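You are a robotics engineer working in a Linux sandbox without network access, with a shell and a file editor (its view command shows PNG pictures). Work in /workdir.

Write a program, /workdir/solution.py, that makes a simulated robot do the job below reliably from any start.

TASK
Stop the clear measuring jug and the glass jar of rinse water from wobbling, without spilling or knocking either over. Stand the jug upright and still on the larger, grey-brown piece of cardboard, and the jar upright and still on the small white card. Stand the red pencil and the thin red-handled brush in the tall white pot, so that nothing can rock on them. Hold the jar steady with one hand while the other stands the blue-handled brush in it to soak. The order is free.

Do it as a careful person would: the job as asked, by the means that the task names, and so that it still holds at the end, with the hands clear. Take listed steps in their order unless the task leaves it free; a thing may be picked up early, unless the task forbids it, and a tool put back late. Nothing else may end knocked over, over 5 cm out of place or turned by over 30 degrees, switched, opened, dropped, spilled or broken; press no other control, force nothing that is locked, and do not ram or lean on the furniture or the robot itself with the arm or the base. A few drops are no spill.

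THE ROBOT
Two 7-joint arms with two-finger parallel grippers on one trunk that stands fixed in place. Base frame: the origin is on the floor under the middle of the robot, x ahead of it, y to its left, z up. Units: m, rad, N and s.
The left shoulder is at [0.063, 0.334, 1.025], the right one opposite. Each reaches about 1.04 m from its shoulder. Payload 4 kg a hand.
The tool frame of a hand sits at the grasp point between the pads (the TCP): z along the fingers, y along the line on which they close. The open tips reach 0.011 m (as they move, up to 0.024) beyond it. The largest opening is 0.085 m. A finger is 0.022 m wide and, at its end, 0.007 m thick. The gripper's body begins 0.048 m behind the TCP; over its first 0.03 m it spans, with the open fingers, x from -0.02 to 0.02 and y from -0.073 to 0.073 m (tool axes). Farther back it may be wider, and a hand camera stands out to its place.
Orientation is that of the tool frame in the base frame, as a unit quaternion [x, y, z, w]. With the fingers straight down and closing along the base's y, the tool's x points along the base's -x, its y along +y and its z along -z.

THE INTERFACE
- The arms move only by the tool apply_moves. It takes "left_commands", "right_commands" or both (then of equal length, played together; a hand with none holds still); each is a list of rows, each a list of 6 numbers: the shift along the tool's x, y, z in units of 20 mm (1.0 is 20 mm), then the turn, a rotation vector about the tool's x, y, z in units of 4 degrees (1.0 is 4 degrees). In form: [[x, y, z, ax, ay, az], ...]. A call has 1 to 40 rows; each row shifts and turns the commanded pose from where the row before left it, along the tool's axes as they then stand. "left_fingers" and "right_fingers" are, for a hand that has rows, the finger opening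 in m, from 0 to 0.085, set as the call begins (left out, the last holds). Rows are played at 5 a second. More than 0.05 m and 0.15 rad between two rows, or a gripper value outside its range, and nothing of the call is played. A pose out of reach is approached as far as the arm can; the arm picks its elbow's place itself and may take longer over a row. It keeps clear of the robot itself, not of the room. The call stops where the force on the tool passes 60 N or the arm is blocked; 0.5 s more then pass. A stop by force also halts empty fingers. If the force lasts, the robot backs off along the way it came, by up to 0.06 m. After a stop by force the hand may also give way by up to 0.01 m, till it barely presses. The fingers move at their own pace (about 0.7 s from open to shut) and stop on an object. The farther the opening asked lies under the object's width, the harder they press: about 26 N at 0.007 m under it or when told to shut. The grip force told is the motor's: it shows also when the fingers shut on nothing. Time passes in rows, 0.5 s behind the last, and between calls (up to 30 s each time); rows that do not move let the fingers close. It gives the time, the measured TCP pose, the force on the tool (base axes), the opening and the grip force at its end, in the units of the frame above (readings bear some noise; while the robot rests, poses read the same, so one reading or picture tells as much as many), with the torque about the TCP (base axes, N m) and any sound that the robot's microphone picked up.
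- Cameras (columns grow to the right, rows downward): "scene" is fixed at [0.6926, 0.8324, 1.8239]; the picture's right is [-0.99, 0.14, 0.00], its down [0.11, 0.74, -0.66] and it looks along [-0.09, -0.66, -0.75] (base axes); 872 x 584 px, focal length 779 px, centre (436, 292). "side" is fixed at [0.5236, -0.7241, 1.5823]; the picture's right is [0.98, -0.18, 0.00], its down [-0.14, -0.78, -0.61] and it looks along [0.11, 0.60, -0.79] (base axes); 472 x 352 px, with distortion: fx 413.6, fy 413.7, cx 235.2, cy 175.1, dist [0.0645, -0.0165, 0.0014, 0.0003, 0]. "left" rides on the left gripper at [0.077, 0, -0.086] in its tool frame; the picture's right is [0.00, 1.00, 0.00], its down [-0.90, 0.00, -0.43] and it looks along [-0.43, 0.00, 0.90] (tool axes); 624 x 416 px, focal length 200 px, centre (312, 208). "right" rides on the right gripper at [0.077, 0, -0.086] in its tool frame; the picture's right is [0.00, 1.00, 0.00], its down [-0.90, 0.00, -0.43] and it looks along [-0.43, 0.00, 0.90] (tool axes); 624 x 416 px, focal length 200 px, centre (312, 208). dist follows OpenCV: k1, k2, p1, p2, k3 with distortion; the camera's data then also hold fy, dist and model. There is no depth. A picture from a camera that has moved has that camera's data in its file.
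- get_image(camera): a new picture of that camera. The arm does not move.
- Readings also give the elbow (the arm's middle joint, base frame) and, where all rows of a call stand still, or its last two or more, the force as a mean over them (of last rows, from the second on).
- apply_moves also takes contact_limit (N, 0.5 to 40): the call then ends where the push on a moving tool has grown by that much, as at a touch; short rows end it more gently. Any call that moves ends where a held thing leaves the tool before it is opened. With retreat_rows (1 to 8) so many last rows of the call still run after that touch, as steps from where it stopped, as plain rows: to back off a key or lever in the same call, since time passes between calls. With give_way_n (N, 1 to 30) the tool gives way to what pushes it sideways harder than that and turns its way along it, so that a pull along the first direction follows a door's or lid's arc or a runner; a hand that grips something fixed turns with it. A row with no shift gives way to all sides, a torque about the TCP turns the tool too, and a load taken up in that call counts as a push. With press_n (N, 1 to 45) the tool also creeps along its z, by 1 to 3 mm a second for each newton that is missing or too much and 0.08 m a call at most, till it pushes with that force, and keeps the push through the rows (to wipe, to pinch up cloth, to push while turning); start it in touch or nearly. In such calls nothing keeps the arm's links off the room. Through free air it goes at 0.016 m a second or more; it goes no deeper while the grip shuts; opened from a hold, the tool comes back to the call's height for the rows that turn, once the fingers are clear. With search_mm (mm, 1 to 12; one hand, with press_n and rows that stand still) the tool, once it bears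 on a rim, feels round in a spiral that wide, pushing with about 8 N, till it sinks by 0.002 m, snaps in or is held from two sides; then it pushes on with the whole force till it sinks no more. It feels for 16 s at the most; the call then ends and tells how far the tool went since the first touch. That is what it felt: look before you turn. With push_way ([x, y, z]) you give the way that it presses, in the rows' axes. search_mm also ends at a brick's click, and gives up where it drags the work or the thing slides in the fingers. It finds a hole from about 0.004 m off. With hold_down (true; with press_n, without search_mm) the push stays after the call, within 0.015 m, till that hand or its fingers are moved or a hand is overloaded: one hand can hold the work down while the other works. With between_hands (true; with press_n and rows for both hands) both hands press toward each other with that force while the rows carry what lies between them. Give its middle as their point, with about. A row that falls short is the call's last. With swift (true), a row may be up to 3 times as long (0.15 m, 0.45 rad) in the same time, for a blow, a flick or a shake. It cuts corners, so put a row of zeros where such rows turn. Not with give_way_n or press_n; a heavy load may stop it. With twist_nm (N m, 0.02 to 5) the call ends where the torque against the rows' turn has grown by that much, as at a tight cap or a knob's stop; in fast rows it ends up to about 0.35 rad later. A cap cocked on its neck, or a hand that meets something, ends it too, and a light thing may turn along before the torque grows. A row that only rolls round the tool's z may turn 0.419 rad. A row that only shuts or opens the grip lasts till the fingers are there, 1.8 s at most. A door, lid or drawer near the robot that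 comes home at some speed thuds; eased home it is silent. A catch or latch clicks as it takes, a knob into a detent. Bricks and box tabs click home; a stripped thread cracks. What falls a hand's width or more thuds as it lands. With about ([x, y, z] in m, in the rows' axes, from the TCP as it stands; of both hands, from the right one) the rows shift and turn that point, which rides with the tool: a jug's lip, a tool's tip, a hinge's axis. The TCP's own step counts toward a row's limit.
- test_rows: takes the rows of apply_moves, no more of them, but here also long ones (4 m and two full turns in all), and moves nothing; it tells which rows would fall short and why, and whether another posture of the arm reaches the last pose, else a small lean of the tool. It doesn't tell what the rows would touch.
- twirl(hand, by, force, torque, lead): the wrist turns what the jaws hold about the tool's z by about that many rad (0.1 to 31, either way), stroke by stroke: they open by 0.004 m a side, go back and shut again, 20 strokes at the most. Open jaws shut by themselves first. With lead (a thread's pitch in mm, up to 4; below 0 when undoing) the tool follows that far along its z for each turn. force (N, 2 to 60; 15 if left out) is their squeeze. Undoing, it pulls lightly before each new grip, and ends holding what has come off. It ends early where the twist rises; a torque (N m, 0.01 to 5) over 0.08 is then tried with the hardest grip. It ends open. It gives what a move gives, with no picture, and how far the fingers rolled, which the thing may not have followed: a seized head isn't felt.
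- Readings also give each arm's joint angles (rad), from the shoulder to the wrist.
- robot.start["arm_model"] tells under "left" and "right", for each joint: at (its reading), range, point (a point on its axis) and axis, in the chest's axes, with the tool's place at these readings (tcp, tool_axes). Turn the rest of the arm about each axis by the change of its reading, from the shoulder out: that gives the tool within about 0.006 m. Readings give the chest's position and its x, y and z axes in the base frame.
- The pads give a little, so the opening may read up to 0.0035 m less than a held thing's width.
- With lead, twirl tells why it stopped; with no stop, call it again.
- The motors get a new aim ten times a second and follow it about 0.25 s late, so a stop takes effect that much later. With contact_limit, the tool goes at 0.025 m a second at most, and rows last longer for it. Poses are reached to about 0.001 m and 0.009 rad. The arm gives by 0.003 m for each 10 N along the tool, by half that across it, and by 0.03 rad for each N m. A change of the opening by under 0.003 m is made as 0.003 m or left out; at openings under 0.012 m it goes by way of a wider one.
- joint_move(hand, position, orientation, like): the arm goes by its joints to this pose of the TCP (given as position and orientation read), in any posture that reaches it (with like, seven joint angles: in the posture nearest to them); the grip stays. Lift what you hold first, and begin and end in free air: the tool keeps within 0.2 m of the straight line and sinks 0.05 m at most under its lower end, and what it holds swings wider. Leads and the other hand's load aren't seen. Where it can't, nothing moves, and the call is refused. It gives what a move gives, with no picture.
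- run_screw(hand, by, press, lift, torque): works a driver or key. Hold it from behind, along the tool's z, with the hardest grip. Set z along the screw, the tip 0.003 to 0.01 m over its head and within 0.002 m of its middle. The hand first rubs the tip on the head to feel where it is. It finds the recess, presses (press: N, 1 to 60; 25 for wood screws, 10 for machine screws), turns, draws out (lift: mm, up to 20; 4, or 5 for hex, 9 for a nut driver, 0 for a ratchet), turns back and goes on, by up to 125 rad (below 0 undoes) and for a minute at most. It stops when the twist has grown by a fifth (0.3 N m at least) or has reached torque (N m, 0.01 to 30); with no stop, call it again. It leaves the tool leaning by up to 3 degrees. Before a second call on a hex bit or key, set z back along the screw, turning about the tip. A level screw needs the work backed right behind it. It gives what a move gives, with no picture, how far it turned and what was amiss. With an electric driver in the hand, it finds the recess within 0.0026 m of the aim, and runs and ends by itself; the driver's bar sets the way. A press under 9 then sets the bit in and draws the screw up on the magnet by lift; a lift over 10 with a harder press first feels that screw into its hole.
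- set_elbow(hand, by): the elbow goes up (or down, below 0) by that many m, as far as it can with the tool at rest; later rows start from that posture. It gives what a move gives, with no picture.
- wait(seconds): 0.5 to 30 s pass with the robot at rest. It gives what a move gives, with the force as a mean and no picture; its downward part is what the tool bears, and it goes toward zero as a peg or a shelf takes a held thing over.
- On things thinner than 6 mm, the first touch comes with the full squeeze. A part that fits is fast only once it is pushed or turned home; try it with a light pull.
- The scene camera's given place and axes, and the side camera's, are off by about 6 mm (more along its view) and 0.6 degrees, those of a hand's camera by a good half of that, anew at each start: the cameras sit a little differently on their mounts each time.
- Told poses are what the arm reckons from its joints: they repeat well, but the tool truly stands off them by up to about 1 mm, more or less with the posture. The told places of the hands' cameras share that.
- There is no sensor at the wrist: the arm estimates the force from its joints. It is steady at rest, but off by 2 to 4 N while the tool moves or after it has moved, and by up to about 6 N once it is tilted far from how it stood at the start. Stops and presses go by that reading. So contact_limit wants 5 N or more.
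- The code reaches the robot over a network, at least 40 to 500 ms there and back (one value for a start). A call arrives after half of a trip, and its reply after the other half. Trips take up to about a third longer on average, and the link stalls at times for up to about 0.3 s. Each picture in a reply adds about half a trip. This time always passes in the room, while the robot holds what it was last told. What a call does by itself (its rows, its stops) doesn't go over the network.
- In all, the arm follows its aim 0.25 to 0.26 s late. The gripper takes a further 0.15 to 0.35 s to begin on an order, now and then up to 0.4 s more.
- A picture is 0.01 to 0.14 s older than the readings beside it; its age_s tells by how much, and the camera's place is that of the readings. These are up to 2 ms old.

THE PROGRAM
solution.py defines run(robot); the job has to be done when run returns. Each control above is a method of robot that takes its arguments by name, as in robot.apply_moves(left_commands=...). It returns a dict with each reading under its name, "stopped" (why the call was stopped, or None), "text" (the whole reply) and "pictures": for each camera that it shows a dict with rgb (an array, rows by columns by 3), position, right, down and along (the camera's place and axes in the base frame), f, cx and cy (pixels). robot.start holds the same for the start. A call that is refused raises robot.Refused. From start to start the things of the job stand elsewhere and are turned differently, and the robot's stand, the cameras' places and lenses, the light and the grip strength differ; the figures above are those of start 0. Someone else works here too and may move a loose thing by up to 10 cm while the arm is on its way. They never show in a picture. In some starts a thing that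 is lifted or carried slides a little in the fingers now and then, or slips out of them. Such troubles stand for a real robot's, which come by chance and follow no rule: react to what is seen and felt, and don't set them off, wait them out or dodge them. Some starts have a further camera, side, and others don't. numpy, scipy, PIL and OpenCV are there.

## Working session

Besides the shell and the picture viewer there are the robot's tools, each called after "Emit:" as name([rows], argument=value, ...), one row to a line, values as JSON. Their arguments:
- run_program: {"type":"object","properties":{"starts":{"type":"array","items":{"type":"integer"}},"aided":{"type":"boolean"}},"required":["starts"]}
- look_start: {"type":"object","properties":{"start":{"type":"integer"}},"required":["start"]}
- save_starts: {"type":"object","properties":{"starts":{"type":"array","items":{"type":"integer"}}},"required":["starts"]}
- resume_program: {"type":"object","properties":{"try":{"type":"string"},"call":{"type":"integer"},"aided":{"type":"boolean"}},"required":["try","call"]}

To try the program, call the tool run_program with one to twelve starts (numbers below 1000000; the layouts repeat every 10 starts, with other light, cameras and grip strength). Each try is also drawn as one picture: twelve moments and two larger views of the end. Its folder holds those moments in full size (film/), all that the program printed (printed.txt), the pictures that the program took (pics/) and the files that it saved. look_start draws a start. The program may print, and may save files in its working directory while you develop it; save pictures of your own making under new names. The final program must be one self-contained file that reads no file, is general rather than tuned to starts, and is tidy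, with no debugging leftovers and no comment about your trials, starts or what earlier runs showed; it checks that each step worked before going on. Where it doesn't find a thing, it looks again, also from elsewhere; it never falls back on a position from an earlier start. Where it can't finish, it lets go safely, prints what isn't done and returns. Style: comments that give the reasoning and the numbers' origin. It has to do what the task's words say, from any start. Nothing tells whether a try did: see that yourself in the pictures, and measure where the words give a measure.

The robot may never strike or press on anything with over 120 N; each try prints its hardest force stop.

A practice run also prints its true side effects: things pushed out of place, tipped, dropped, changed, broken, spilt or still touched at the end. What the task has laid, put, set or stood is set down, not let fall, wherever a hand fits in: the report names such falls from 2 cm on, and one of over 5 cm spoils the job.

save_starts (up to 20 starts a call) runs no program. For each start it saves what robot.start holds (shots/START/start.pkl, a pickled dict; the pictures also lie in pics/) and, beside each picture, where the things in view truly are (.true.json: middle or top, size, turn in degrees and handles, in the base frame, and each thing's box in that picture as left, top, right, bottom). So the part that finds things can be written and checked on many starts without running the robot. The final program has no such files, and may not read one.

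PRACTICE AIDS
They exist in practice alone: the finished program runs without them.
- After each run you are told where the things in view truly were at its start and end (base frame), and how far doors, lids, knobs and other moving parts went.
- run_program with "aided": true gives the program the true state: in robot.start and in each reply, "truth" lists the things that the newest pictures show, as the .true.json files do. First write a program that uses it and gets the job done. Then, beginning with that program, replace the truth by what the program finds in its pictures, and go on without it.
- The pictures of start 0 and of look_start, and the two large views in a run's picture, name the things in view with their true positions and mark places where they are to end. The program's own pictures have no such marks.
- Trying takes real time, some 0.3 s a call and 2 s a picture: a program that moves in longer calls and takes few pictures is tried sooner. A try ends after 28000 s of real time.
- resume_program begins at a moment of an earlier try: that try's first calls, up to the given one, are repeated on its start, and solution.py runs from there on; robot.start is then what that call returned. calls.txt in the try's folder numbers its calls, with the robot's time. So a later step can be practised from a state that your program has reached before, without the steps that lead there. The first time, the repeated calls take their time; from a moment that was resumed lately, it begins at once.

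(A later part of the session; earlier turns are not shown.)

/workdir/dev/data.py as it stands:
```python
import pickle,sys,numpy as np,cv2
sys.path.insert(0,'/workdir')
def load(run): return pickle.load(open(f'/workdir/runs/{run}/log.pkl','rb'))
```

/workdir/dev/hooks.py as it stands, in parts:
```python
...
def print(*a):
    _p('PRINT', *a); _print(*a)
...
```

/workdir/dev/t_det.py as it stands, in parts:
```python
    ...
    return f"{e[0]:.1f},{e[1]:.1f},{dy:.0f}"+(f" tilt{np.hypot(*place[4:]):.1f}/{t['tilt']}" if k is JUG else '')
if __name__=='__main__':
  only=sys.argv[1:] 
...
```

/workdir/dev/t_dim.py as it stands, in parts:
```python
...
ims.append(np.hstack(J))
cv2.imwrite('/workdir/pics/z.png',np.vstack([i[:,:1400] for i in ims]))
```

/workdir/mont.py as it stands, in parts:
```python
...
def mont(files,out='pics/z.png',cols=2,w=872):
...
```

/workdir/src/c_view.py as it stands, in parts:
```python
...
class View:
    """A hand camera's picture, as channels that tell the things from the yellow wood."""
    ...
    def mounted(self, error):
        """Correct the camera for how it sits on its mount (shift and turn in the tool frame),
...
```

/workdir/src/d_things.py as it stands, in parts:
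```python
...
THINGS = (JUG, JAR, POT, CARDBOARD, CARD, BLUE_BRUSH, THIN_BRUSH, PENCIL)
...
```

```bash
                self.forget(kind)
        self.clutter = find_clutter(views, self.table, np.vstack([transform(T, k.body) for k, T in self.poses.items()]))
E
cat > src/h_job.py <<'E'


# ---------------------------------------------------------------- the job

CARRY = 0.02   # vessels travel this low: over pencil and brushes, yet harmless if one slips
STICK_OPENING = 0.026   # leaves 9 mm on either side of a stick


def approach(tool):
    """The direction from which a hand comes to a grasp: between straight above, which leaves
    the things alone, and along the fingers, which keeps them in the camera's view."""
    return unit(UP - tool[:3, 2])


def jug_grips():
    """(cost, tool pose in the jug's frame): a pinch of the rim, away from spout and handle,
    with the fingers along the wall."""
    slope = (JUG_RIM - JUG_FOOT) / JUG_HEIGHT
    for angle, side, turn in itertools.product(range(60, 136, 15), (1, -1), (90, -90)):
        out = heading(side * angle)
        pinch = out * (JUG_RIM - 0.001 - 0.008 * slope) + UP * (JUG_HEIGHT - 0.008)
        yield abs(angle - 90) / 300, frame(pinch, heading(side * angle + turn), -UP - slope * out)


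def jar_grips(pitches):
    """(cost, tool pose in the jar's frame): round the jar above its water; the first pitch is liked best."""
    for azimuth, pitch in itertools.product(range(0, 360, 10), pitches):
        yield abs(pitch - pitches[0]) / 200, aimed(UP * 0.06, azimuth, pitch)


class Job:
    def __init__(self, robot):
        self.room = Room(robot)

    # -- taking and letting go

    def close_in(self, arm, kind, grasp, way, stations):
        """Come nearer to a grasp along the way, looking again at each station, since things
        get moved. Gives the corrected grasp, or None if the thing stands elsewhere now."""
        room = self.room
        grip = np.linalg.inv(room.poses[kind]) @ grasp
        for distance in stations:
            if distance != stations[0] and arm.feel(shifted(grasp, distance * way)):
                raise Setback(f"something is in the way to the {kind.name}")
            if not room.spot(kind, [room.look(arm)], 0.14):
                raise Setback(f"the {kind.name} is not where it was")
            planned, grasp = grasp, room.poses[kind] @ grip
            shift, turn = gap(planned, grasp)
            if shift > 0.015 or turn > 0.2:
                arm.move(shifted(planned, stations[0] * way))
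                return None
        return grasp

    def reach_for(self, kind, options, opening, stations):
        """Bring a hand to the last station before the best grasp. Gives the arm and the grasp."""
        for _ in range(4):
            plan = self.room.plan(f"take the {kind.name}", list(options()), opening, ignore=kind)
            self.room.go(self.room.other(plan.arm), PARKED)
            self.room.travel(plan.arm, plan.posture)
            grasp = self.close_in(plan.arm, kind, plan.path[1], approach(plan.path[1]), stations)
            if grasp is not None:
                return plan.arm, grasp
        raise Setback(f"the {kind.name} keeps moving")

    def grip(self, arm, kind, widths):
        if not widths[0] < arm.fingers(0) < widths[1]:
            raise Setback(f"the {arm.name} hand has missed the {kind.name}")
        arm.held, arm.hold = kind, np.linalg.inv(arm.pose) @ self.room.poses[kind]
        self.room.forget(kind)

    def let_go(self, arm, opening):
        T = arm.pose @ arm.hold
        self.room.poses[arm.held] = T
        if arm.held in BASES:
            self.room.places[arm.held] = np.array([*T[:2, 3], self.room.table, bearing(T[:, 0]), 0, 0])
        arm.held = None
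        arm.fingers(opening)

    # -- the jug and the jar

    def upright(self, vessel_pose, position, turn=0.0):
        return frame(position, heading(bearing(vessel_pose[:, 0]) + turn), UP)

    def move_vessel(self, vessel):
        room, base = self.room, BASES[vessel]
        opening, widths, stations = (0.04, (-1, 0.008), (0.11, 0.05)) if vessel is JUG else (OPEN, (0.05, 0.07), (0.14, 0.06))

        def options():
            start = room.poses[vessel]
            for cost, grip in jug_grips() if vessel is JUG else jar_grips((60, 75, 45, 35, 25)):
                for turn in range(-45, 46, 15):
                    here, there = start @ grip, self.upright(start, room.poses[base][:3, 3], turn) @ grip
                    above, beyond = (shifted(T, stations[0] * approach(T)) for T in (here, there))
                    yield Option(cost + abs(turn) / 300, [above, here, above, beyond, there])

        arm, grasp = self.reach_for(vessel, options, opening, stations)
        if opening < OPEN:
            arm.fingers(opening)
        if arm.feel(grasp):
            raise Setback(f"the hand has met the {vessel.name} too early")
        self.grip(arm, vessel, widths)
        start = arm.pose @ arm.hold
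        arm.move(self.upright(start, np.r_[start[:2, 3], room.table + CARRY]) @ np.linalg.inv(arm.hold), 0.02)
        for _ in range(3):
            goal = room.poses[base][:3, 3]
            self.carry(arm, goal, opening, stations[0])
            room.spot(base, [room.look(arm)], 0.14)
            if np.linalg.norm(room.poses[base][:3, 3] - goal) < 0.01:
                break
        self.set_down(arm, opening)
        arm.move(shifted(arm.pose, stations[0] * approach(arm.pose)))
        views = [room.look(arm), room.look_at(arm, room.poses[vessel][:3, 3], 0.36, (70, 55))]
        if not (room.spot(vessel, views, 0.14) and room.spot(base, views, 0.14)):
            raise Setback(f"the {vessel.name} is not seen on the {base.name}")
        room.go(arm, PARKED)

    def carry(self, arm, goal, opening, retreat):
        """Take the vessel in the hand low over the table to above the goal, round whatever
        stands between, and over it only if there is no other way."""
        start, grip = arm.pose @ arm.hold, np.linalg.inv(arm.hold)
        load, options = load_points(arm.held, arm.hold), []
        across = unit(np.cross(UP, goal - start[:3, 3]))
        for turn, aside, share, height in itertools.product(
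                range(-45, 46, 15), np.arange(-0.12, 0.13, 0.04), (0.2, 0.5), (CARRY, 0.12)):
            via = start[:3, 3] + share * (goal - start[:3, 3]) + aside * across
            path = [self.upright(start, np.r_[point[:2], self.room.table + z], part * turn) @ grip for point, z, part in (
                (start[:3, 3], CARRY, 0), (start[:3, 3], height, 0), (via, height, share), (goal, height, 1),
                (goal, CARRY, 1), (goal, 0, 1))]
            path.append(shifted(path[-1], retreat * approach(path[-1])))
            options.append(Option(abs(turn) / 300 + abs(aside) + 3 * (height > CARRY), path, load))
        for T in self.room.plan(f"carry the {arm.held.name}", options, opening, [arm], stay=True).path[1:5]:
            if gap(arm.pose, T)[0] > 0.004:
                arm.move(T, 0.05)

    def set_down(self, arm, opening):
        """Lower what the hand holds until it touches, and let go."""
        lowest = transform(arm.pose @ arm.hold, arm.held.body)[:, 2].min()
        if not arm.feel(shifted(arm.pose, UP * (self.room.table - 0.012 - lowest)), 0.008):
            raise Setback(f"the {arm.held.name} has not touched down")
        self.let_go(arm, opening)

    def on_base(self, vessel):
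        room, base = self.room, BASES[vessel]
        if vessel not in room.places or base not in room.places:
            return False
        along, across = np.abs(np.linalg.inv(room.poses[base]) @ room.poses[vessel][:, 3])[:2]
        return along < 0.02 and across < 0.01 and np.hypot(*room.places[vessel][4:]) < 3

    # -- the sticks

    def pick(self, stick):
        """Pinch a lying stick from straight above, near its upper end and with the camera on
        that side. Gives the arm."""
        room, stations = self.room, (0.065,)
        spots = (0.205, 0.19, 0.22, 0.175) if stick is BLUE_BRUSH else (0.143, 0.149, 0.137)

        def options():
            T = room.poses[stick]
            for rank, along in enumerate(spots):
                point = np.r_[(T[:3, 3] + along * T[:3, 0])[:2], room.table + finger_reach(STICK_OPENING)]
                grasp = frame(point, T[:3, 0], -UP)
                yield Option(0.1 * rank, [shifted(grasp, stations[0] * UP), grasp])

        arm, grasp = self.reach_for(stick, options, STICK_OPENING, stations)
        arm.fingers(STICK_OPENING)
        if (arm.feel(shifted(grasp, 0.011 * UP)) or not arm.feel(shifted(grasp, -0.008 * UP), 0.006)
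                or arm.pose[2, 3] > grasp[2, 3] + 0.005):
            raise Setback(f"the fingers have not found the table beside the {stick.name}")
        arm.move(shifted(arm.pose, 0.0015 * UP))
        self.grip(arm, stick, (0.0005, 0.012))
        arm.hold = frame(arm.hold[:3, 3] * (1, 0, 1), np.array([1.0, 0, 0]), UP)   # the pads centre and align it
        arm.move(shifted(arm.pose, stations[0] * UP), 0.04)
        return arm

    def insertions(self, arm, vessel, leans):
        """Options to stand the held stick in the vessel: its end comes over the mouth, through
        it and to the floor; the hand then draws back."""
        centre, mouth = self.room.poses[vessel][:3, 3], MOUTHS[vessel]
        grip, load = np.linalg.inv(arm.hold), load_points(arm.held, arm.hold)
        for azimuth, lean, aside in itertools.product(range(0, 360, 15), leans, (0, -0.011, 0.011)):
            axes = aimed(centre + aside * heading(azimuth + 90), azimuth, lean)
            foot = -heading(azimuth) * np.tan(np.radians(lean)) * (mouth.height - mouth.floor) / 2
            path = [shifted(axes, by) @ grip for by in (UP * (mouth.height + 0.03), UP * (mouth.height - 0.02),
                                                       UP * mouth.floor + foot)]
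            yield Option(abs(lean - leans[0]) / 100, path + [backed(path[-1], 0.06)], load)

    def stand(self, stick):
        room, vessel = self.room, HOMES[stick]
        arm = self.pick(stick)
        helper = room.other(arm)
        options = list(self.insertions(arm, vessel, (18, 10) if vessel is JAR else (10, 2, 16)))
        if vessel is JAR:
            holds = [Option(cost, [backed(T, 0.11), T]) for cost, grip in jar_grips((20, 30)) for T in [room.poses[JAR] @ grip]]
            hold = room.plan("hold the jar", holds, OPEN, [helper], ignore=JAR)
            gripping = helper.solve(hold.path[1][None], hold.posture[None], 30)[0][0]
            across = hold.path[1][:3, 2]
            options = [o._replace(cost=o.cost + 0.5 * (1 - abs(o.path[0][:3, 1] @ across))) for o in options]
            plan = room.space(arm, None, gripping).choose(options, STICK_OPENING)
            if not plan:
                raise Setback("there is no room for both hands at the jar")
            room.travel(helper, hold.posture)
            room.travel(arm, plan.posture)
            view = room.look(helper)
        else:
            plan = room.plan(f"stand the {stick.name} in the pot", options, STICK_OPENING, [arm])
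            room.travel(arm, plan.posture)
            view = room.look_at(helper, room.poses[POT][:3, 3] + UP * (POT_HEIGHT + 0.06), 0.3, (35, 50),
                                lambda azimuth: 1 - abs(heading(azimuth) @ arm.pose[:3, 1]))
        planned = [T @ arm.hold for T in plan.path]
        before = room.poses[vessel][:3, 3]
        if not room.spot(vessel, [view], 0.14):
            raise Setback(f"the {vessel.name} is not where it was")
        T, score = stick.in_hand(view, arm.pose @ arm.hold)
        print("in hand", score, np.round((np.linalg.inv(arm.pose @ arm.hold) @ T)[:3, [0, 3]].T, 4).tolist())
        moved = room.poses[vessel][:3, 3] - before
        path = [shifted(T, moved) @ np.linalg.inv(arm.hold) for T in planned]
        if vessel is JAR:
            if helper.feel(shifted(hold.path[1], moved)):
                raise Setback("the hand has met the jar too early")
            helper.fingers(0)
        arm.move(path[0])
        if arm.feel(path[1]):
            raise Setback(f"the {stick.name} has met the rim")
        arm.feel(shifted(path[2], 0.012 * UP))
        print("floor", arm.feel(shifted(path[2], -0.008 * UP), 0.008), arm.pose[2, 3] - path[2][2, 3])
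        self.let_go(arm, STICK_OPENING)
        arm.move(backed(arm.pose, 0.06))
        if vessel is JAR:
            helper.fingers(OPEN)
            helper.move(backed(helper.pose, 0.11))
        views = [room.look(helper)]
        room.go(helper, PARKED)
        arm.fingers(OPEN)
        views += [room.look_at(arm, room.poses[vessel][:3, 3] + UP * MOUTHS[vessel].height, 0.3, (70, 55))]
        print("home", room.spot_at_home(stick, views))
        room.go(arm, PARKED)


def run(robot):
    job = Job(robot)
    job.room.survey()
    for vessel in BASES:
        job.move_vessel(vessel)
        print(vessel.name, job.on_base(vessel))
    for stick in HOMES:
        job.stand(stick)
E
cat > dev/hooks.py <<'E'


# ======== development hooks ========
import pickle, time, traceback
_run = run
_LOG = []; _T0 = time.time(); _TR = {}
_NM = {'measuring jug':JUG,'cardboard test panel':CARDBOARD,'white name card':CARD,'rinse jar':JAR,'brush pot':POT,'pencil':PENCIL,'round paint brush':THIN_BRUSH,'flat paint brush':BLUE_BRUSH}
_OUT = open('dev.txt', 'w')
_N = [0]
def _p(*a):
    _OUT.write(f"[{_N[0]}] " + ' '.join(str(x) for x in a) + '\n'); _OUT.flush()
_print = print
def print(*a):
    _p('PRINT', *a); _print(*a)
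class _Rob:
    def __init__(s, r): s.r = r; s.start = r.start; s.Refused = r.Refused; s.take(r.start)
    def take(s, rep):
        for t in rep.get('truth') or []:
            if t['name'] in _NM: _TR[_NM[t['name']]] = t
    def __getattr__(s, n):
        f = getattr(s.r, n)
        def g(**k):
            _N[0] += 1
            rep = f(**k); s.take(rep)
            h = k.get('hand') or k.get('camera') or ('left' if 'left_commands' in k else 'right')
            if n != 'get_image' and n != 'test_rows':
                _p(n[:5], h[0], f"t={rep['time_s']:.0f}", 'lim' if 'contact_limit' in k else '', np.round(rep[h + '_position'], 4).tolist(), 'F', np.round(rep[h + '_contact_force'], 1).tolist(),
                   'w', rep[h + '_width'], 'q', np.round(rep[h + '_joint angles'], 1).tolist(), rep['stopped'] or '', *[f'{kk}={v}' for kk, v in rep.items() if 'sound' in kk or 'hear' in kk])
            return rep
        return g
_view = Room.view
def _v(self, arm, picture):
    v = _view(self, arm, picture); v.idx = len(_LOG)
    _LOG.append(dict(pic=picture, hand=arm.name, tool=arm.pose, balls=v.balls, truth={k.name: t for k, t in _TR.items()}, call=_N[0],
                     poses={k.name: T for k, T in self.poses.items()}, places={k.name: T for k, T in self.places.items()},
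                     held={a.name: (a.held.name, a.hold, a.pose) for a in self.arms if a.held}))
    _p('view', v.idx, arm.name)
    return v
Room.view = _v
def _err(k, T):
    t = _TR.get(k)
    if t is None: return ''
    c = transform(T, np.array([[k.length / 2, 0, 0] if isinstance(k, Stick) else [-0.015, 0, .0725] if k is JUG else [0, 0, 0]]))[0]
    return f"err {np.round((c - t['centre'])[:3 if isinstance(k, Stick) else 2] * 1000, 1).tolist()} tilt {t.get('tilt')}"
_search = Kind.search
def _s(self, views, table, area=AREA):
    r = _search(self, views, table, area)
    if self is not GLASS:
        far = [sc for p, sc in r if np.linalg.norm(p[:2] - r[0][0][:2]) > .04]
        _p('search', self.name, [v.idx for v in views], f"{r[0][1]:.2f}/{max(far, default=0):.2f}")
    return r
Kind.search = _s
_spot = Room.spot
def _sp(self, kind, views, *a, **k):
    r = _spot(self, kind, views, *a, **k)
    _p('spot', kind.name, r, *((np.round(self.places[kind], 3).tolist(), _err(kind, self.poses[kind])) if r else ()))
    return r
Room.spot = _sp
_air = Stick.in_the_air
def _a(self, views, *a, **k):
    r = _air(self, views, *a, **k); _p('air', self.name, [v.idx for v in views], f'{r[1]:.2f}', np.round(r[0][:3, 0], 2).tolist(), _err(self, r[0])); return r
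Stick.in_the_air = _a
_choose = Space.choose
def _c(self, options, *a, **k):
    t = time.process_time(); r = _choose(self, options, *a, **k)
    _p('choose', self.arm.name, len(options), f'{time.process_time() - t:.1f}s', r and (round(r.cost, 2), 'az', round(bearing(r.path[-1][:3, 2] + r.path[-1][:3, 0])), 'pitch', round(np.degrees(np.arcsin(-np.clip(r.path[-1][2, 2], -1, 1)))), np.round(r.posture, 1).tolist()))
    return r
Space.choose = _c
_init = Room.__init__
_R = []
def _i(self, robot): _init(self, robot); _R.append(self)
Room.__init__ = _i
def run(robot):
    try: _run(_Rob(robot))
    except Exception: print(traceback.format_exc()[-700:])
    finally:
        r = _R[0]; _p('real', round(time.time() - _T0), 'cpu', round(time.process_time()))
        pickle.dump(dict(log=_LOG, mounts=r.mounts, table=r.table, clutter=r.clutter, start={k: v for k, v in robot.start.items() if k != 'pictures'}), open('log.pkl', 'wb'))
E
cat > mk.sh <<'E'
#!/bin/sh
cd /workdir; cat src/*.py > solution.py; [ "$1" = final ] || cat dev/hooks.py >> solution.py; python3 -c "import solution"
E
chmod +x mk.sh; ./mk.sh; wc -l solution.py
```

```text
1278 solution.py
```

Emit:
run_program(starts=[0], aided=true)

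```text
start 0: the program ran to its end; ended at 233 s after 95 calls; force stops 0; side effects: none; picture: runs/007_start0/film.png
truly, at the start (base frame, m): measuring jug middle [0.539, -0.015, 0.829], turned -90.0 degrees; cardboard test panel middle [0.509, 0.177, 0.751], turned -164.0 degrees; rinse jar middle [0.725, -0.18, 0.792], turned -90.0 degrees; white name card middle [0.822, -0.031, 0.751], turned 148.0 degrees; pencil middle [0.55, 0.0, 0.754], turned -90.0 degrees; brush pot middle [0.546, -0.443, 0.812], turned 65.0 degrees; round paint brush middle [0.69, -0.184, 0.753], turned -90.0 degrees; flat paint brush middle [0.678, 0.214, 0.754], turned -81.0 degrees
truly, at the end (base frame, m): measuring jug middle [0.509, 0.161, 0.825], turned -90.0 degrees; cardboard test panel middle [0.509, 0.177, 0.751], turned -164.0 degrees; rinse jar middle [0.823, -0.038, 0.794], turned -85.0 degrees; white name card middle [0.822, -0.031, 0.751], turned 148.0 degrees; pencil middle [0.55, 0.0, 0.754], turned -90.0 degrees; brush pot middle [0.546, -0.443, 0.812], turned 65.0 degrees; round paint brush middle [0.688, -0.182, 0.753], turned -74.0 degrees; flat paint brush middle [0.835, -0.073, 0.863], turned 106.0 degrees; empty shot glass middle [0.79, -0.125, 0.775], turned -90.0 degrees; red paint pot cap middle [0.81, -0.215, 0.798], turned -90.0 degrees; red paint pot middle [0.81, -0.215, 0.775], turned -90.0 degrees; grey paint pot cap middle [0.92, -0.2, 0.798], turned -90.0 degrees; grey paint pot middle [0.92, -0.2, 0.775], turned -90.0 degrees; dryer switch middle [0.815, -0.416, 0.8], slid to -0.0 (shut 0.0, open 0.022)
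truly, parts that move: gun turret turns from 0 (shut) to 70 (open) degrees: -0 at the start, -0 to -0 on the way, -0 at the end; dryer switch slides from 0 (shut) to 22 (open) mm: -0 at the start, -0 to -0 on the way, -0 at the end; glue gun trigger slides from 0 (shut) to 11 (open) mm: -0 at the start, -0 to -0 on the way, -0 at the end
jug True
jar True
in hand 0.46876420505068395 [[0.9985, 0.0, -0.0549], [0.0022, 0.0, 0.0083]]
floor False -0.0017300538858558978
home True
ion.py", line 1274, in run
    try: _run(_Rob(robot))
         ~~~~^^^^^^^^^^^^^
  File "solution.py", line 1200, in run
    job.stand(stick)
    ~~~~~~~~~^^^^^^^
  File "solution.py", line 1143, in stand
    arm = self.pick(stick)
  File "solution.py", line 1118, in pick
    arm, grasp = self.reach_for(stick, options, STICK_OPENING, stations)
                 ~~~~~~~~~~~~~~^^^^^^^^^^^^^^^^^^^^^^^^^^^^^^^^^^^^^^^^^
  File "solution.py", line 1011, in reach_for
    plan = self.room.plan(f"take the {kind.name}", list(options()), opening, ignore=kind)
  File "solution.py", line 872, in plan
    raise Setback(f"there is no room to {what}")
<run_path>.Setback: there is no room to take the pencil
```

```bash
cd /workdir; cut -c1-200 runs/007_start0/dev.txt; wc -l src/*.py
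```

```text
[0] view 0 left
[0] view 1 right
[1] joint l t=4  [0.4247, 0.2437, 1.1433] F [1.0, -1.4, 0.2] w 0.0852 q [0.4, 0.0, 0.2, 1.5, -0.0, 1.5, 1.4] 
[2] joint l t=8  [0.4195, 0.3999, 1.1198] F [-0.1, -1.8, 0.2] w 0.0852 q [-0.1, -0.1, 0.2, 1.7, -0.1, 1.2, 0.2] 
[3] joint r t=12  [0.407, -0.3005, 1.0838] F [-0.4, 0.7, 0.1] w 0.0852 q [-0.5, 0.2, -0.7, 1.6, 0.2, 1.5, 1.3] 
[4] joint r t=16  [0.4203, -0.4, 1.1201] F [-0.8, 2.3, -1.1] w 0.0852 q [-0.2, -0.1, 0.1, 1.7, -0.1, 1.2, 0.3] 
[5] view 2 left
[6] joint l t=19  [0.4999, 0.1293, 1.0595] F [0.1, -0.7, 0.3] w 0.0852 q [0.4, 0.3, -0.1, 1.5, 0.1, 1.2, -0.5] 
[7] view 3 left
[8] joint l t=22  [0.7602, 0.13, 1.0594] F [-0.1, -1.6, -1.2] w 0.0852 q [0.4, 0.8, 0.1, 0.8, 0.1, 1.2, -0.3] 
[9] view 4 left
[10] joint l t=24  [0.6798, 0.3801, 1.0605] F [1.5, -2.1, 0.0] w 0.0852 q [-0.1, 0.6, 0.0, 1.1, -0.0, 1.2, 0.1] 
[11] view 5 left
[12] joint l t=26  [0.4198, 0.3999, 1.1202] F [2.6, -0.9, 0.8] w 0.0852 q [-0.2, -0.1, 0.0, 1.7, -0.1, 1.2, 0.3] 
[13] view 6 right
[14] joint r t=30  [0.4999, -0.1289, 1.06] F [0.4, 1.3, 0.7] w 0.0852 q [0.4, 0.3, -0.1, 1.5, 0.1, 1.2, -0.5] 
[15] view 7 right
[16] joint r t=32  [0.7604, -0.1298, 1.0597] F [-1.1, 1.6, 1.3] w 0.0852 q [0.4, 0.8, 0.1, 0.8, 0.1, 1.2, -0.3] 
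[17] view 8 right
[18] joint r t=34  [0.6799, -0.3802, 1.0602] F [-1.4, -0.4, 0.0] w 0.0852 q [-0.1, 0.6, -0.0, 1.1, -0.0, 1.2, 0.1] 
[19] view 9 right
[20] joint r t=37  [0.4198, -0.4003, 1.1204] F [-0.5, 2.4, 0.9] w 0.0852 q [-0.2, -0.1, 0.1, 1.7, -0.1, 1.2, 0.3] 
[20] search jug [0, 1, 2, 3, 4, 5, 6, 7, 8, 9] 0.49/0.20
[20] spot jug True [0.549, -0.002, 0.748, 90.5, -7.75, -0.25] err [0.6, -2.1] tilt 8
[20] search jar [0, 1, 2, 3, 4, 5, 6, 7, 8, 9] 0.61/0.00
[20] spot jar True [0.726, -0.182, 0.748, 0.0, 0.0, 0.0] err [0.8, -2.2] tilt 0
[20] search pot [0, 1, 2, 3, 4, 5, 6, 7, 8, 9] 0.72/0.21
[20] spot pot True [0.546, -0.446, 0.748, 0.0, 0.0, 0.0] err [-0.2, -3.0] tilt 0
[20] search cardboard [0, 1, 2, 3, 4, 5, 6, 7, 8, 9] 0.84/0.00
[20] spot cardboard True [0.509, 0.175, 0.748, 15.875, 0.0, 0.0] err [0.4, -2.1] tilt 0
[20] search white card [0, 1, 2, 3, 4, 5, 6, 7, 8, 9] 0.77/0.00
[20] spot white card True [0.823, -0.033, 0.748, 148.5, 0.0, 0.0] err [0.5, -2.2] tilt 0
[20] search blue brush [0, 1, 2, 3, 4, 5, 6, 7, 8, 9] 0.70/0.00
[20] spot blue brush True [0.698, 0.09, 0.752, 99.25, 0.0, 0.0] err [-0.2, 1.0, -1.5] tilt 0
[20] search thin brush [0, 1, 2, 3, 4, 5, 6, 7, 8, 9] 0.70/0.50
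[20] spot thin brush True [0.69, -0.092, 0.751, 270.125, 0.0, 0.0] err [0.2, -2.3, -1.5] tilt 0
[20] search pencil [0, 1, 2, 3, 4, 5, 6, 7, 8, 9] 0.71/0.69
[20] spot pencil True [0.55, 0.082, 0.752, 270.0, 0.0, 0.0] err [0.4, -3.9, -1.8] tilt 0
[20] choose left 168 0.4s (np.float64(0.08), 'az', -86, 'pitch', 86, [0.5, 0.5, -0.4, 1.5, 0.4, 1.1, 0.6])
[20] choose right 168 0.3s (np.float64(0.12), 'az', 87, 'pitch', 86, [0.5, 0.5, -0.4, 1.5, 0.4, 1.1, 0.6])
[21] joint l t=66  [0.4622, -0.0036, 0.9924] F [-0.4, 0.7, 0.7] w 0.0852 q [0.6, 0.5, -0.3, 1.5, 0.3, 1.1, 0.6] 
[22] view 10 left
[22] search jug [10] 0.63/0.00
[22] spot jug True [0.547, -0.003, 0.748, 87.0, -7.0, 0.75] err [-1.6, -2.0] tilt 8
[23] apply l t=70 lim [0.4683, 0.0014, 0.9337] F [0.0, -0.1, 1.2] w 0.0852 q [0.5, 0.5, -0.4, 1.6, 0.4, 0.9, 0.6] 
[24] view 11 left
[24] search jug [11] 0.66/0.00
[24] spot jug True [0.549, -0.002, 0.748, 87.5, -7.875, 0.625] err [-0.8, -1.2] tilt 8
[25] apply l t=73  [0.4682, 0.0014, 0.934] F [0.0, -0.1, 1.1] w 0.0399 q [0.5, 0.5, -0.4, 1.6, 0.4, 0.9, 0.6] 
[26] apply l t=76 lim [0.4725, 0.0029, 0.8823] F [1.0, -0.7, 0.7] w 0.0399 q [0.5, 0.6, -0.3, 1.7, 0.4, 0.8, 0.5] 
[27] apply l t=78  [0.473, 0.0021, 0.8835] F [0.7, -0.6, 1.5] w 0.0051 q [0.5, 0.6, -0.3, 1.6, 0.4, 0.8, 0.5] 
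[28] apply l t=80  [0.4914, 0.0007, 0.9054] F [-1.2, 0.2, -1.5] w 0.0051 q [0.4, 0.7, -0.4, 1.4, 0.3, 1.1, 0.7] 
[28] choose left 196 0.4s (np.float64(0.08), 'az', -89, 'pitch', 86, [0.5, 0.7, -0.4, 1.4, 0.3, 1.1, 0.7])
[29] apply l t=82  [0.4833, 0.0363, 0.9066] F [0.0, -1.0, -2.4] w 0.0051 q [0.4, 0.6, -0.4, 1.5, 0.3, 1.0, 0.7] 
[30] apply l t=86  [0.4516, 0.1774, 0.9057] F [0.3, -0.5, -0.9] w 0.0051 q [0.1, 0.4, -0.4, 1.9, 0.3, 0.8, 1.0] 
[31] view 12 left
[31] search cardboard [12] 0.72/0.30
[31] spot cardboard True [0.509, 0.177, 0.748, 16.625, 0.0, 0.0] err [-0.4, 0.1] tilt 0
[32] apply l t=89 lim [0.4525, 0.1773, 0.889] F [0.5, -1.2, -0.5] w 0.0051 q [0.1, 0.4, -0.4, 1.9, 0.3, 0.8, 1.0] stopped in row 14 (left hand): the force on the tool changed by as much as was asked; 
[33] apply l t=92  [0.4525, 0.1773, 0.8891] F [0.5, -1.5, 0.3] w 0.0399 q [0.1, 0.4, -0.4, 1.9, 0.3, 0.8, 1.0] 
[34] apply l t=94  [0.4481, 0.1778, 0.9994] F [-0.2, -1.1, 0.4] w 0.0399 q [0.0, 0.3, -0.5, 1.7, 0.2, 1.1, 1.1] 
[35] view 13 left
[35] choose left 48 0.0s (np.float64(0.03), 'az', -30, 'pitch', 70, [0.1, 0.0, -0.1, 2.1, -0.2, 0.7, 0.5])
[36] joint l t=96  [0.4192, 0.2274, 0.9971] F [0.3, -1.4, -0.2] w 0.0399 q [-0.0, 0.0, -0.2, 2.1, -0.2, 0.7, 0.4] 
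[37] view 14 left
[37] search jug [13, 14] 0.48/0.00
[37] spot jug True [0.509, 0.172, 0.748, 87.35, -0.125, 1.5] err [-0.4, -2.2] tilt 0
[37] search cardboard [13, 14] 0.76/0.00
[37] spot cardboard True [0.509, 0.176, 0.748, 16.25, 0.0, 0.0] err [0.3, -1.4] tilt 0
[38] joint l t=99  [0.4198, 0.4007, 1.1204] F [-0.7, -0.5, -0.9] w 0.0399 q [-0.2, -0.1, 0.0, 1.7, -0.1, 1.2, 0.3] 
[38] PRINT jug True
[38] choose left 1260 0.5s (np.float64(0.22), 'az', 0, 'pitch', 45, [1.1, 1.0, 0.5, 0.9, 0.2, 0.8, -1.1])
[38] choose right 1260 0.5s (np.float64(0.08), 'az', 20, 'pitch', 60, [0.1, 0.6, -0.2, 1.6, 0.0, 0.5, 0.2])
[39] joint r t=103  [0.6922, -0.195, 0.9433] F [-1.5, 1.5, 1.1] w 0.0852 q [0.1, 0.6, -0.2, 1.6, -0.0, 0.5, 0.2] 
[40] view 15 right
[40] search jar [15] 0.68/0.14
[40] spot jar True [0.725, -0.181, 0.748, 0.0, 0.0, 0.0] err [0.3, -1.2] tilt 0
[41] apply r t=108 lim [0.7104, -0.1859, 0.8666] F [-1.1, 2.0, 0.6] w 0.0852 q [0.1, 0.7, -0.1, 1.6, 0.0, 0.3, 0.2] 
[42] view 16 right
[42] search jar [16] 0.82/0.13
[42] spot jar True [0.725, -0.181, 0.748, 0.0, 0.0, 0.0] err [0.0, -1.5] tilt 0
[43] apply r t=111 lim [0.7264, -0.1824, 0.8083] F [-1.3, 1.9, 1.2] w 0.0852 q [0.1, 0.8, -0.1, 1.5, 0.0, 0.2, 0.2] 
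[44] apply r t=113  [0.726, -0.1821, 0.8089] F [-1.0, 0.8, 1.7] w 0.0636 q [0.1, 0.8, -0.1, 1.5, 0.0, 0.2, 0.2] 
[45] apply r t=115  [0.726, -0.1823, 0.8277] F [0.0, 2.6, -2.9] w 0.0633 q [0.1, 0.8, -0.1, 1.5, 0.0, 0.3, 0.2] 
[45] choose right 196 0.4s (np.float64(0.22), 'az', 20, 'pitch', 60, [0.1, 0.8, -0.1, 1.5, 0.0, 0.3, 0.2])
[46] apply r t=119  [0.6736, -0.0422, 0.8295] F [-1.9, 1.7, -1.4] w 0.0633 q [0.5, 0.8, 0.1, 1.6, -0.0, 0.3, -0.1] 
[47] apply r t=123  [0.8233, -0.0332, 0.8283] F [-2.6, 1.0, -0.7] w 0.0627 q [0.4, 1.1, 0.0, 0.9, -0.0, 0.7, -0.0] 
[48] view 17 right
[48] search white card [17] 0.45/0.00
[48] spot white card False
[49] apply r t=126 lim [0.8241, -0.0327, 0.8261] F [-1.4, 1.7, 0.1] w 0.0624 q [0.4, 1.1, 0.0, 0.9, -0.0, 0.6, -0.0] stopped in row 9 (right hand): the force on the tool changed by as much as was aske
[50] apply r t=128  [0.823, -0.0338, 0.8261] F [-0.5, 2.1, -0.8] w 0.0852 q [0.4, 1.1, 0.0, 0.9, -0.0, 0.6, -0.0] 
[51] apply r t=131  [0.7891, -0.0454, 0.9614] F [-0.2, 2.0, 1.4] w 0.0852 q [0.4, 0.9, 0.0, 0.9, -0.0, 0.8, -0.0] 
[52] view 18 right
[52] choose right 48 0.0s (np.float64(0.02), 'az', 30, 'pitch', 55, [0.1, 0.5, -0.3, 1.6, 0.0, 0.4, 0.2])
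[53] joint r t=133  [0.6795, -0.1148, 0.9754] F [-1.0, 2.4, 1.8] w 0.0852 q [0.1, 0.5, -0.3, 1.6, 0.0, 0.4, 0.2] 
[54] view 19 right
[54] search jar [18, 19] 0.61/0.00
[54] spot jar True [0.824, -0.036, 0.748, 0.0, 0.0, 0.0] err [-0.2, -0.5] tilt 0
[54] search white card [18, 19] 0.67/0.00
[54] spot white card True [0.822, -0.031, 0.748, 148.25, 0.0, 0.0] err [0.1, -0.5] tilt 0
[55] joint r t=137  [0.4193, -0.4002, 1.1198] F [-0.4, 0.6, -0.9] w 0.0852 q [-0.2, -0.1, 0.1, 1.7, -0.1, 1.2, 0.3] 
[55] PRINT jar True
[55] choose left 4 0.0s (np.float64(0.09), 'az', 99, 'pitch', 90, [0.2, 0.9, 0.4, 1.2, -0.3, 1.1, -1.6])
[55] choose right 4 0.0s None
[56] joint l t=140  [0.569, 0.3647, 1.0135] F [-0.2, -0.8, 0.3] w 0.0399 q [-0.0, 0.4, 0.2, 1.4, -0.2, 1.2, -0.7] 
[57] joint l t=144  [0.6656, 0.2921, 0.8365] F [-1.2, 1.6, 1.0] w 0.0399 q [0.2, 0.9, 0.4, 1.2, -0.3, 1.1, -1.6] 
[58] view 20 left
[58] search blue brush [20] 0.89/0.00
[58] spot blue brush True [0.7, 0.087, 0.752, 98.875, 0.0, 0.0] err [2.1, -2.2, -1.5] tilt 0
[59] apply l t=146  [0.6655, 0.2922, 0.8369] F [-1.2, 1.7, 1.0] w 0.0261 q [0.2, 0.9, 0.4, 1.2, -0.3, 1.1, -1.6] 
[60] apply l t=149 lim [0.6672, 0.2892, 0.7831] F [0.4, -1.8, 0.4] w 0.0261 q [0.2, 1.0, 0.4, 1.2, -0.4, 1.0, -1.6] 
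[61] apply l t=153 lim [0.6681, 0.2891, 0.7735] F [0.1, -1.8, 2.2] w 0.0261 q [0.2, 1.0, 0.4, 1.2, -0.4, 1.0, -1.6] stopped in row 14 (left hand): the force on the tool changed by as much as was asked
[62] apply l t=154  [0.6679, 0.2896, 0.7747] F [0.9, -1.8, 0.1] w 0.0261 q [0.2, 1.0, 0.4, 1.2, -0.4, 1.0, -1.6] 
[63] apply l t=156  [0.6679, 0.2896, 0.7747] F [0.8, -1.7, 0.2] w 0.0057 q [0.2, 1.0, 0.4, 1.2, -0.4, 1.0, -1.6] 
[64] apply l t=158  [0.6681, 0.2892, 0.8399] F [-0.6, -0.4, -1.2] w 0.0057 q [0.2, 0.9, 0.4, 1.1, -0.3, 1.1, -1.6] 
[64] choose right 72 0.1s (np.float64(0.24), 'az', -30, 'pitch', 30, [1.1, 1.3, 0.9, 1.0, 0.2, 0.8, -1.6])
[64] choose left 144 0.1s (np.float64(1.69), 'az', -75, 'pitch', 18, [0.1, 1.3, -0.7, 0.4, -0.5, 1.0, 1.4])
[65] joint r t=162  [0.65, -0.3192, 0.9777] F [-0.9, 1.8, 1.7] w 0.0852 q [0.5, 0.6, 0.5, 1.3, 0.1, 1.0, -0.7] 
[66] joint r t=165  [0.7412, 0.0125, 0.8637] F [-0.7, 3.0, 1.4] w 0.0852 q [1.1, 1.3, 0.9, 1.0, 0.2, 0.8, -1.6] 
[67] joint l t=168  [0.6687, 0.4398, 0.9904] F [1.1, -1.2, -0.4] w 0.0057 q [-0.0, 0.8, 0.4, 0.8, -0.3, 1.5, -1.4] 
[68] joint l t=169  [0.6684, 0.2896, 1.0901] F [-0.5, -0.8, -1.0] w 0.0057 q [0.2, 0.8, 0.4, 0.5, -0.3, 1.9, -1.7] 
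[69] joint l t=172  [0.6998, 0.1544, 1.0555] F [-0.6, -1.0, 0.0] w 0.0057 q [0.2, 1.1, 0.2, 0.0, -0.5, 2.0, -1.1] 
[70] joint l t=176  [0.7287, 0.059, 1.0746] F [0.5, -0.2, -1.0] w 0.0057 q [0.1, 0.9, -0.1, 0.5, -0.5, 1.5, -0.3] 
[71] joint l t=179  [0.687, -0.0579, 1.1102] F [-2.2, -1.8, -0.2] w 0.0057 q [0.1, 0.8, -0.5, 0.9, -0.5, 1.0, 0.5] 
[72] joint l t=182  [0.7344, -0.0747, 1.2159] F [0.9, -3.0, 0.0] w 0.0057 q [-0.1, 0.9, -0.8, 0.8, -0.5, 0.9, 1.2] 
[73] joint l t=184  [0.8344, -0.075, 1.0662] F [2.9, -1.8, -0.4] w 0.0057 q [0.1, 1.3, -0.7, 0.4, -0.5, 1.0, 1.4] 
[74] view 21 right
[74] search jar [21] 0.72/0.00
[74] spot jar True [0.826, -0.039, 0.748, 0.0, 0.0, 0.0] err [2.1, -3.5] tilt 0
[74] air blue brush [21] 0.47 [0.07, -0.25, 0.97] err [2.3, -1.7, -0.5] tilt 72
[74] PRINT in hand 0.46876420505068395 [[0.9985, 0.0, -0.0549], [0.0022, 0.0, 0.0083]]
[75] apply r t=189 lim [0.8252, -0.0391, 0.8084] F [-0.8, 3.8, -0.1] w 0.0852 q [0.9, 1.4, 0.9, 0.8, 0.2, 0.8, -1.6] 
[76] apply r t=192  [0.8258, -0.0389, 0.8088] F [-0.8, 3.8, -0.1] w 0.0627 q [0.9, 1.4, 0.9, 0.8, 0.2, 0.8, -1.5] 
[77] apply l t=192  [0.836, -0.077, 1.0658] F [2.6, -2.7, -0.9] w 0.0057 q [0.1, 1.3, -0.7, 0.4, -0.5, 1.0, 1.4] 
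[78] apply l t=195 lim [0.8365, -0.0776, 1.0154] F [0.5, -3.3, 0.7] w 0.0057 q [0.0, 1.3, -0.8, 0.4, -0.5, 1.0, 1.4] 
[79] apply l t=198 lim [0.8331, -0.0645, 0.9681] F [1.9, -3.1, 1.3] w 0.0057 q [-0.0, 1.4, -0.8, 0.6, -0.5, 0.9, 1.6] 
[80] apply l t=201 lim [0.8336, -0.0663, 0.9542] F [1.9, -4.3, 6.2] w 0.0057 q [-0.0, 1.4, -0.8, 0.6, -0.5, 0.9, 1.6] 
[80] PRINT floor False -0.0017300538858558978
[81] apply l t=204  [0.8336, -0.0664, 0.9543] F [2.0, -3.2, 1.0] w 0.0261 q [-0.0, 1.4, -0.8, 0.6, -0.5, 0.9, 1.6] 
[82] apply l t=205  [0.8186, -0.0098, 0.9668] F [2.0, -3.8, 0.2] w 0.0261 q [-0.1, 1.3, -0.8, 0.7, -0.5, 0.9, 1.6] 
[83] apply r t=207  [0.8258, -0.039, 0.8089] F [-0.7, 3.6, -0.1] w 0.0852 q [0.9, 1.4, 0.9, 0.8, 0.2, 0.8, -1.5] 
[84] apply r t=209  [0.743, 0.0084, 0.8648] F [0.0, 2.6, 0.6] w 0.0852 q [1.1, 1.3, 0.9, 1.0, 0.2, 0.8, -1.6] 
[85] view 22 right
[86] joint r t=213  [0.6494, -0.3178, 0.9854] F [-1.0, 1.5, 0.3] w 0.0852 q [0.5, 0.6, 0.5, 1.3, 0.1, 1.0, -0.7] 
[87] joint r t=216  [0.4192, -0.3999, 1.1203] F [-1.1, 1.1, -0.7] w 0.0852 q [-0.0, -0.1, 0.2, 1.7, -0.0, 1.2, 0.2] 
[88] apply l t=219  [0.8187, -0.0097, 0.9668] F [2.4, -2.3, 0.8] w 0.0852 q [-0.1, 1.3, -0.8, 0.7, -0.5, 0.9, 1.6] 
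[88] choose left 48 0.0s (np.float64(0.02), 'az', -30, 'pitch', 55, [0.3, 0.6, -0.2, 1.4, 0.1, 0.6, 0.1])
[89] joint l t=222  [0.7329, -0.0425, 0.9287] F [1.2, -2.3, 0.2] w 0.0852 q [0.1, 1.0, -0.5, 1.0, -0.2, 0.7, 0.9] 
[90] joint l t=225  [0.7037, 0.0312, 0.9891] F [0.1, -1.5, -1.6] w 0.0852 q [0.3, 0.6, -0.1, 1.3, 0.0, 0.6, 0.1] 
[91] view 23 left
[91] air blue brush [22, 23] 0.89 [0.08, -0.42, 0.9] err [-1.5, -3.1, 4.7] tilt 59
[91] PRINT home True
[92] joint l t=228  [0.4197, 0.4004, 1.1205] F [-0.3, -1.5, 0.2] w 0.0852 q [-0.2, -0.1, 0.1, 1.7, -0.1, 1.2, 0.3] 
[92] choose left 3 0.0s (np.float64(0.05), 'az', -90, 'pitch', 90, [0.6, 1.0, -0.3, 1.0, 0.3, 1.2, 0.8])
[92] choose right 3 0.0s (np.float64(0.11), 'az', -90, 'pitch', 90, [0.7, 0.8, 0.4, 1.4, -0.3, 1.0, -1.8])
[93] joint l t=232  [0.5505, -0.0608, 0.8369] F [-0.8, -0.5, 0.1] w 0.0852 q [0.6, 1.0, -0.3, 1.0, 0.2, 1.2, 0.8] 
[94] view 24 left
[94] search pencil [24] 0.91/0.88
[94] spot pencil True [0.702, -0.243, 0.752, 105.25, 0.0, 0.0] err [129.5, -160.0, -1.8] tilt 0
[95] apply l t=233  [0.5505, -0.0608, 0.8369] F [-0.8, -0.8, -0.2] w 0.0852 q [0.6, 1.0, -0.3, 1.0, 0.2, 1.2, 0.8] 
[95] choose left 3 0.0s None
[95] choose right 3 0.0s None
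[95] PRINT ion.py", line 1274, in run
    try: _run(_Rob(robot))
         ~~~~^^^^^^^^^^^^^
  File "solution.py", line 1200, in run
    job.stand(stick)
    ~~~~~~~~~^^^^^^^
  File "solution.py", line 1143, in stand
    arm = self.pick(stick)
  File "solution.py", line 1118, in pick
    arm, grasp = self.reach_for(stick, options, STICK_OPENING, stations)
                 ~~~~~~~~~~~~~~^^^^^^^^^^^^^^^^^^^^^^^^^^^^^^^^^^^^^^^^^
  File "solution.py", line 1011, in reach_for
    plan = self.room.plan(f"take the {kind.name}", list(options()), opening, ignore=kind)
  File "solution.py", line 872, in plan
    raise Setback(f"there is no room to {what}")
<run_path>.Setback: there is no room to take the pencil

[95] real 483 cpu 35
  103 src/a_head.py
  153 src/b_arm.py
  211 src/c_view.py
  197 src/d_things.py
   34 src/e_clutter.py
  120 src/f_space.py
  136 src/g_room.py
  246 src/h_job.py
 1200 total
```

View /workdir/runs/007_start0/film.png

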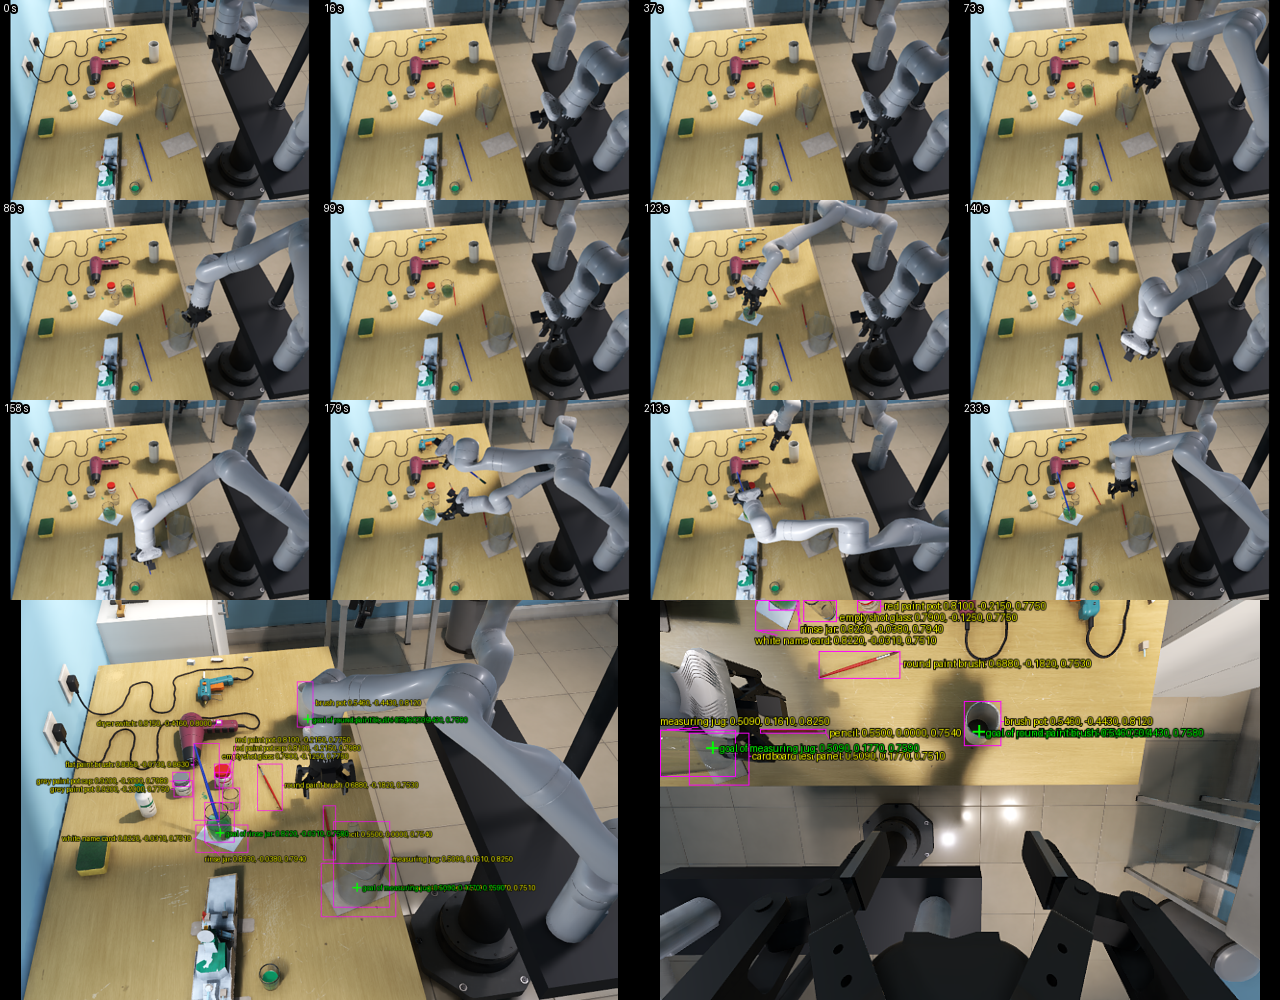

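```bash
cd /workdir; cat > dev/rl.py <<'E'
from lib import *
KN={k.name:k for k in THINGS}
def runviews(run,idx=None):
    D=load(run); V={}
    for i,e in enumerate(D['log']):
        if idx is None or i in idx:
            V[i]=View(e['pic'],e['hand'],e['tool'],e['balls']).mounted(D['mounts'][e['hand']])
    return D,V
def show(run,idx,cols=3,w=620,crop=None):
    from mont import mont
    D=load(run); ims=[]
    for i in idx:
        im=D['log'][i]['pic']['rgb'][...,::-1].copy()
        if crop: im=im[crop[1]:crop[3],crop[0]:crop[2]].copy()
        cv2.putText(im,str(i),(4,14),0,0.5,(0,0,255),1); ims.append(im)
    mont(ims,'/workdir/pics/z.png',cols,w)
if __name__=='__main__':
    show(sys.argv[1],list(map(int,sys.argv[2:])))
E
cd dev; python3 rl.py 007_start0 16 17 18 21 22 23; python3 - <<'E'
from rl import *
D=load('007_start0')
for i in (11,12,13,16,17,18,21,22):
    t=D['log'][i]['truth']; print(i,np.round(D['log'][i]['tool'][:3,3],4),{n:(t[n]['centre'],t[n]['tilt'],t[n]['foot_top_z']) for n in (['jug'] if i<14 else ['jar','thin brush'])})
E
```

```text
11 [0.4683 0.0014 0.9337] {'jug': ([0.539, -0.015, 0.829], 8, [0.748, 0.909])}
12 [0.4516 0.1774 0.9057] {'jug': ([0.508, 0.161, 0.842], 1, [0.767, 0.916])}
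13 [0.4481 0.1778 0.9994] {'jug': ([0.509, 0.161, 0.825], 0, [0.752, 0.897])}
16 [ 0.7104 -0.1859  0.8666] {'jar': ([0.725, -0.18, 0.792], 0, [0.75, 0.835]), 'thin brush': ([0.69, -0.184, 0.753], 0, [0.75, 0.756])}
17 [ 0.8233 -0.0332  0.8283] {'jar': ([0.824, -0.035, 0.796], 1, [0.753, 0.839]), 'thin brush': ([0.688, -0.182, 0.753], 0, [0.75, 0.756])}
18 [ 0.7891 -0.0454  0.9614] {'jar': ([0.824, -0.035, 0.794], 0, [0.751, 0.836]), 'thin brush': ([0.688, -0.182, 0.753], 0, [0.75, 0.756])}
21 [0.7416 0.0121 0.8637] {'jar': ([0.824, -0.035, 0.794], 0, [0.751, 0.836]), 'thin brush': ([0.688, -0.182, 0.753], 0, [0.75, 0.756])}
22 [0.743  0.0084 0.8648] {'jar': ([0.823, -0.038, 0.794], 0, [0.751, 0.836]), 'thin brush': ([0.688, -0.182, 0.753], 0, [0.75, 0.756])}
```

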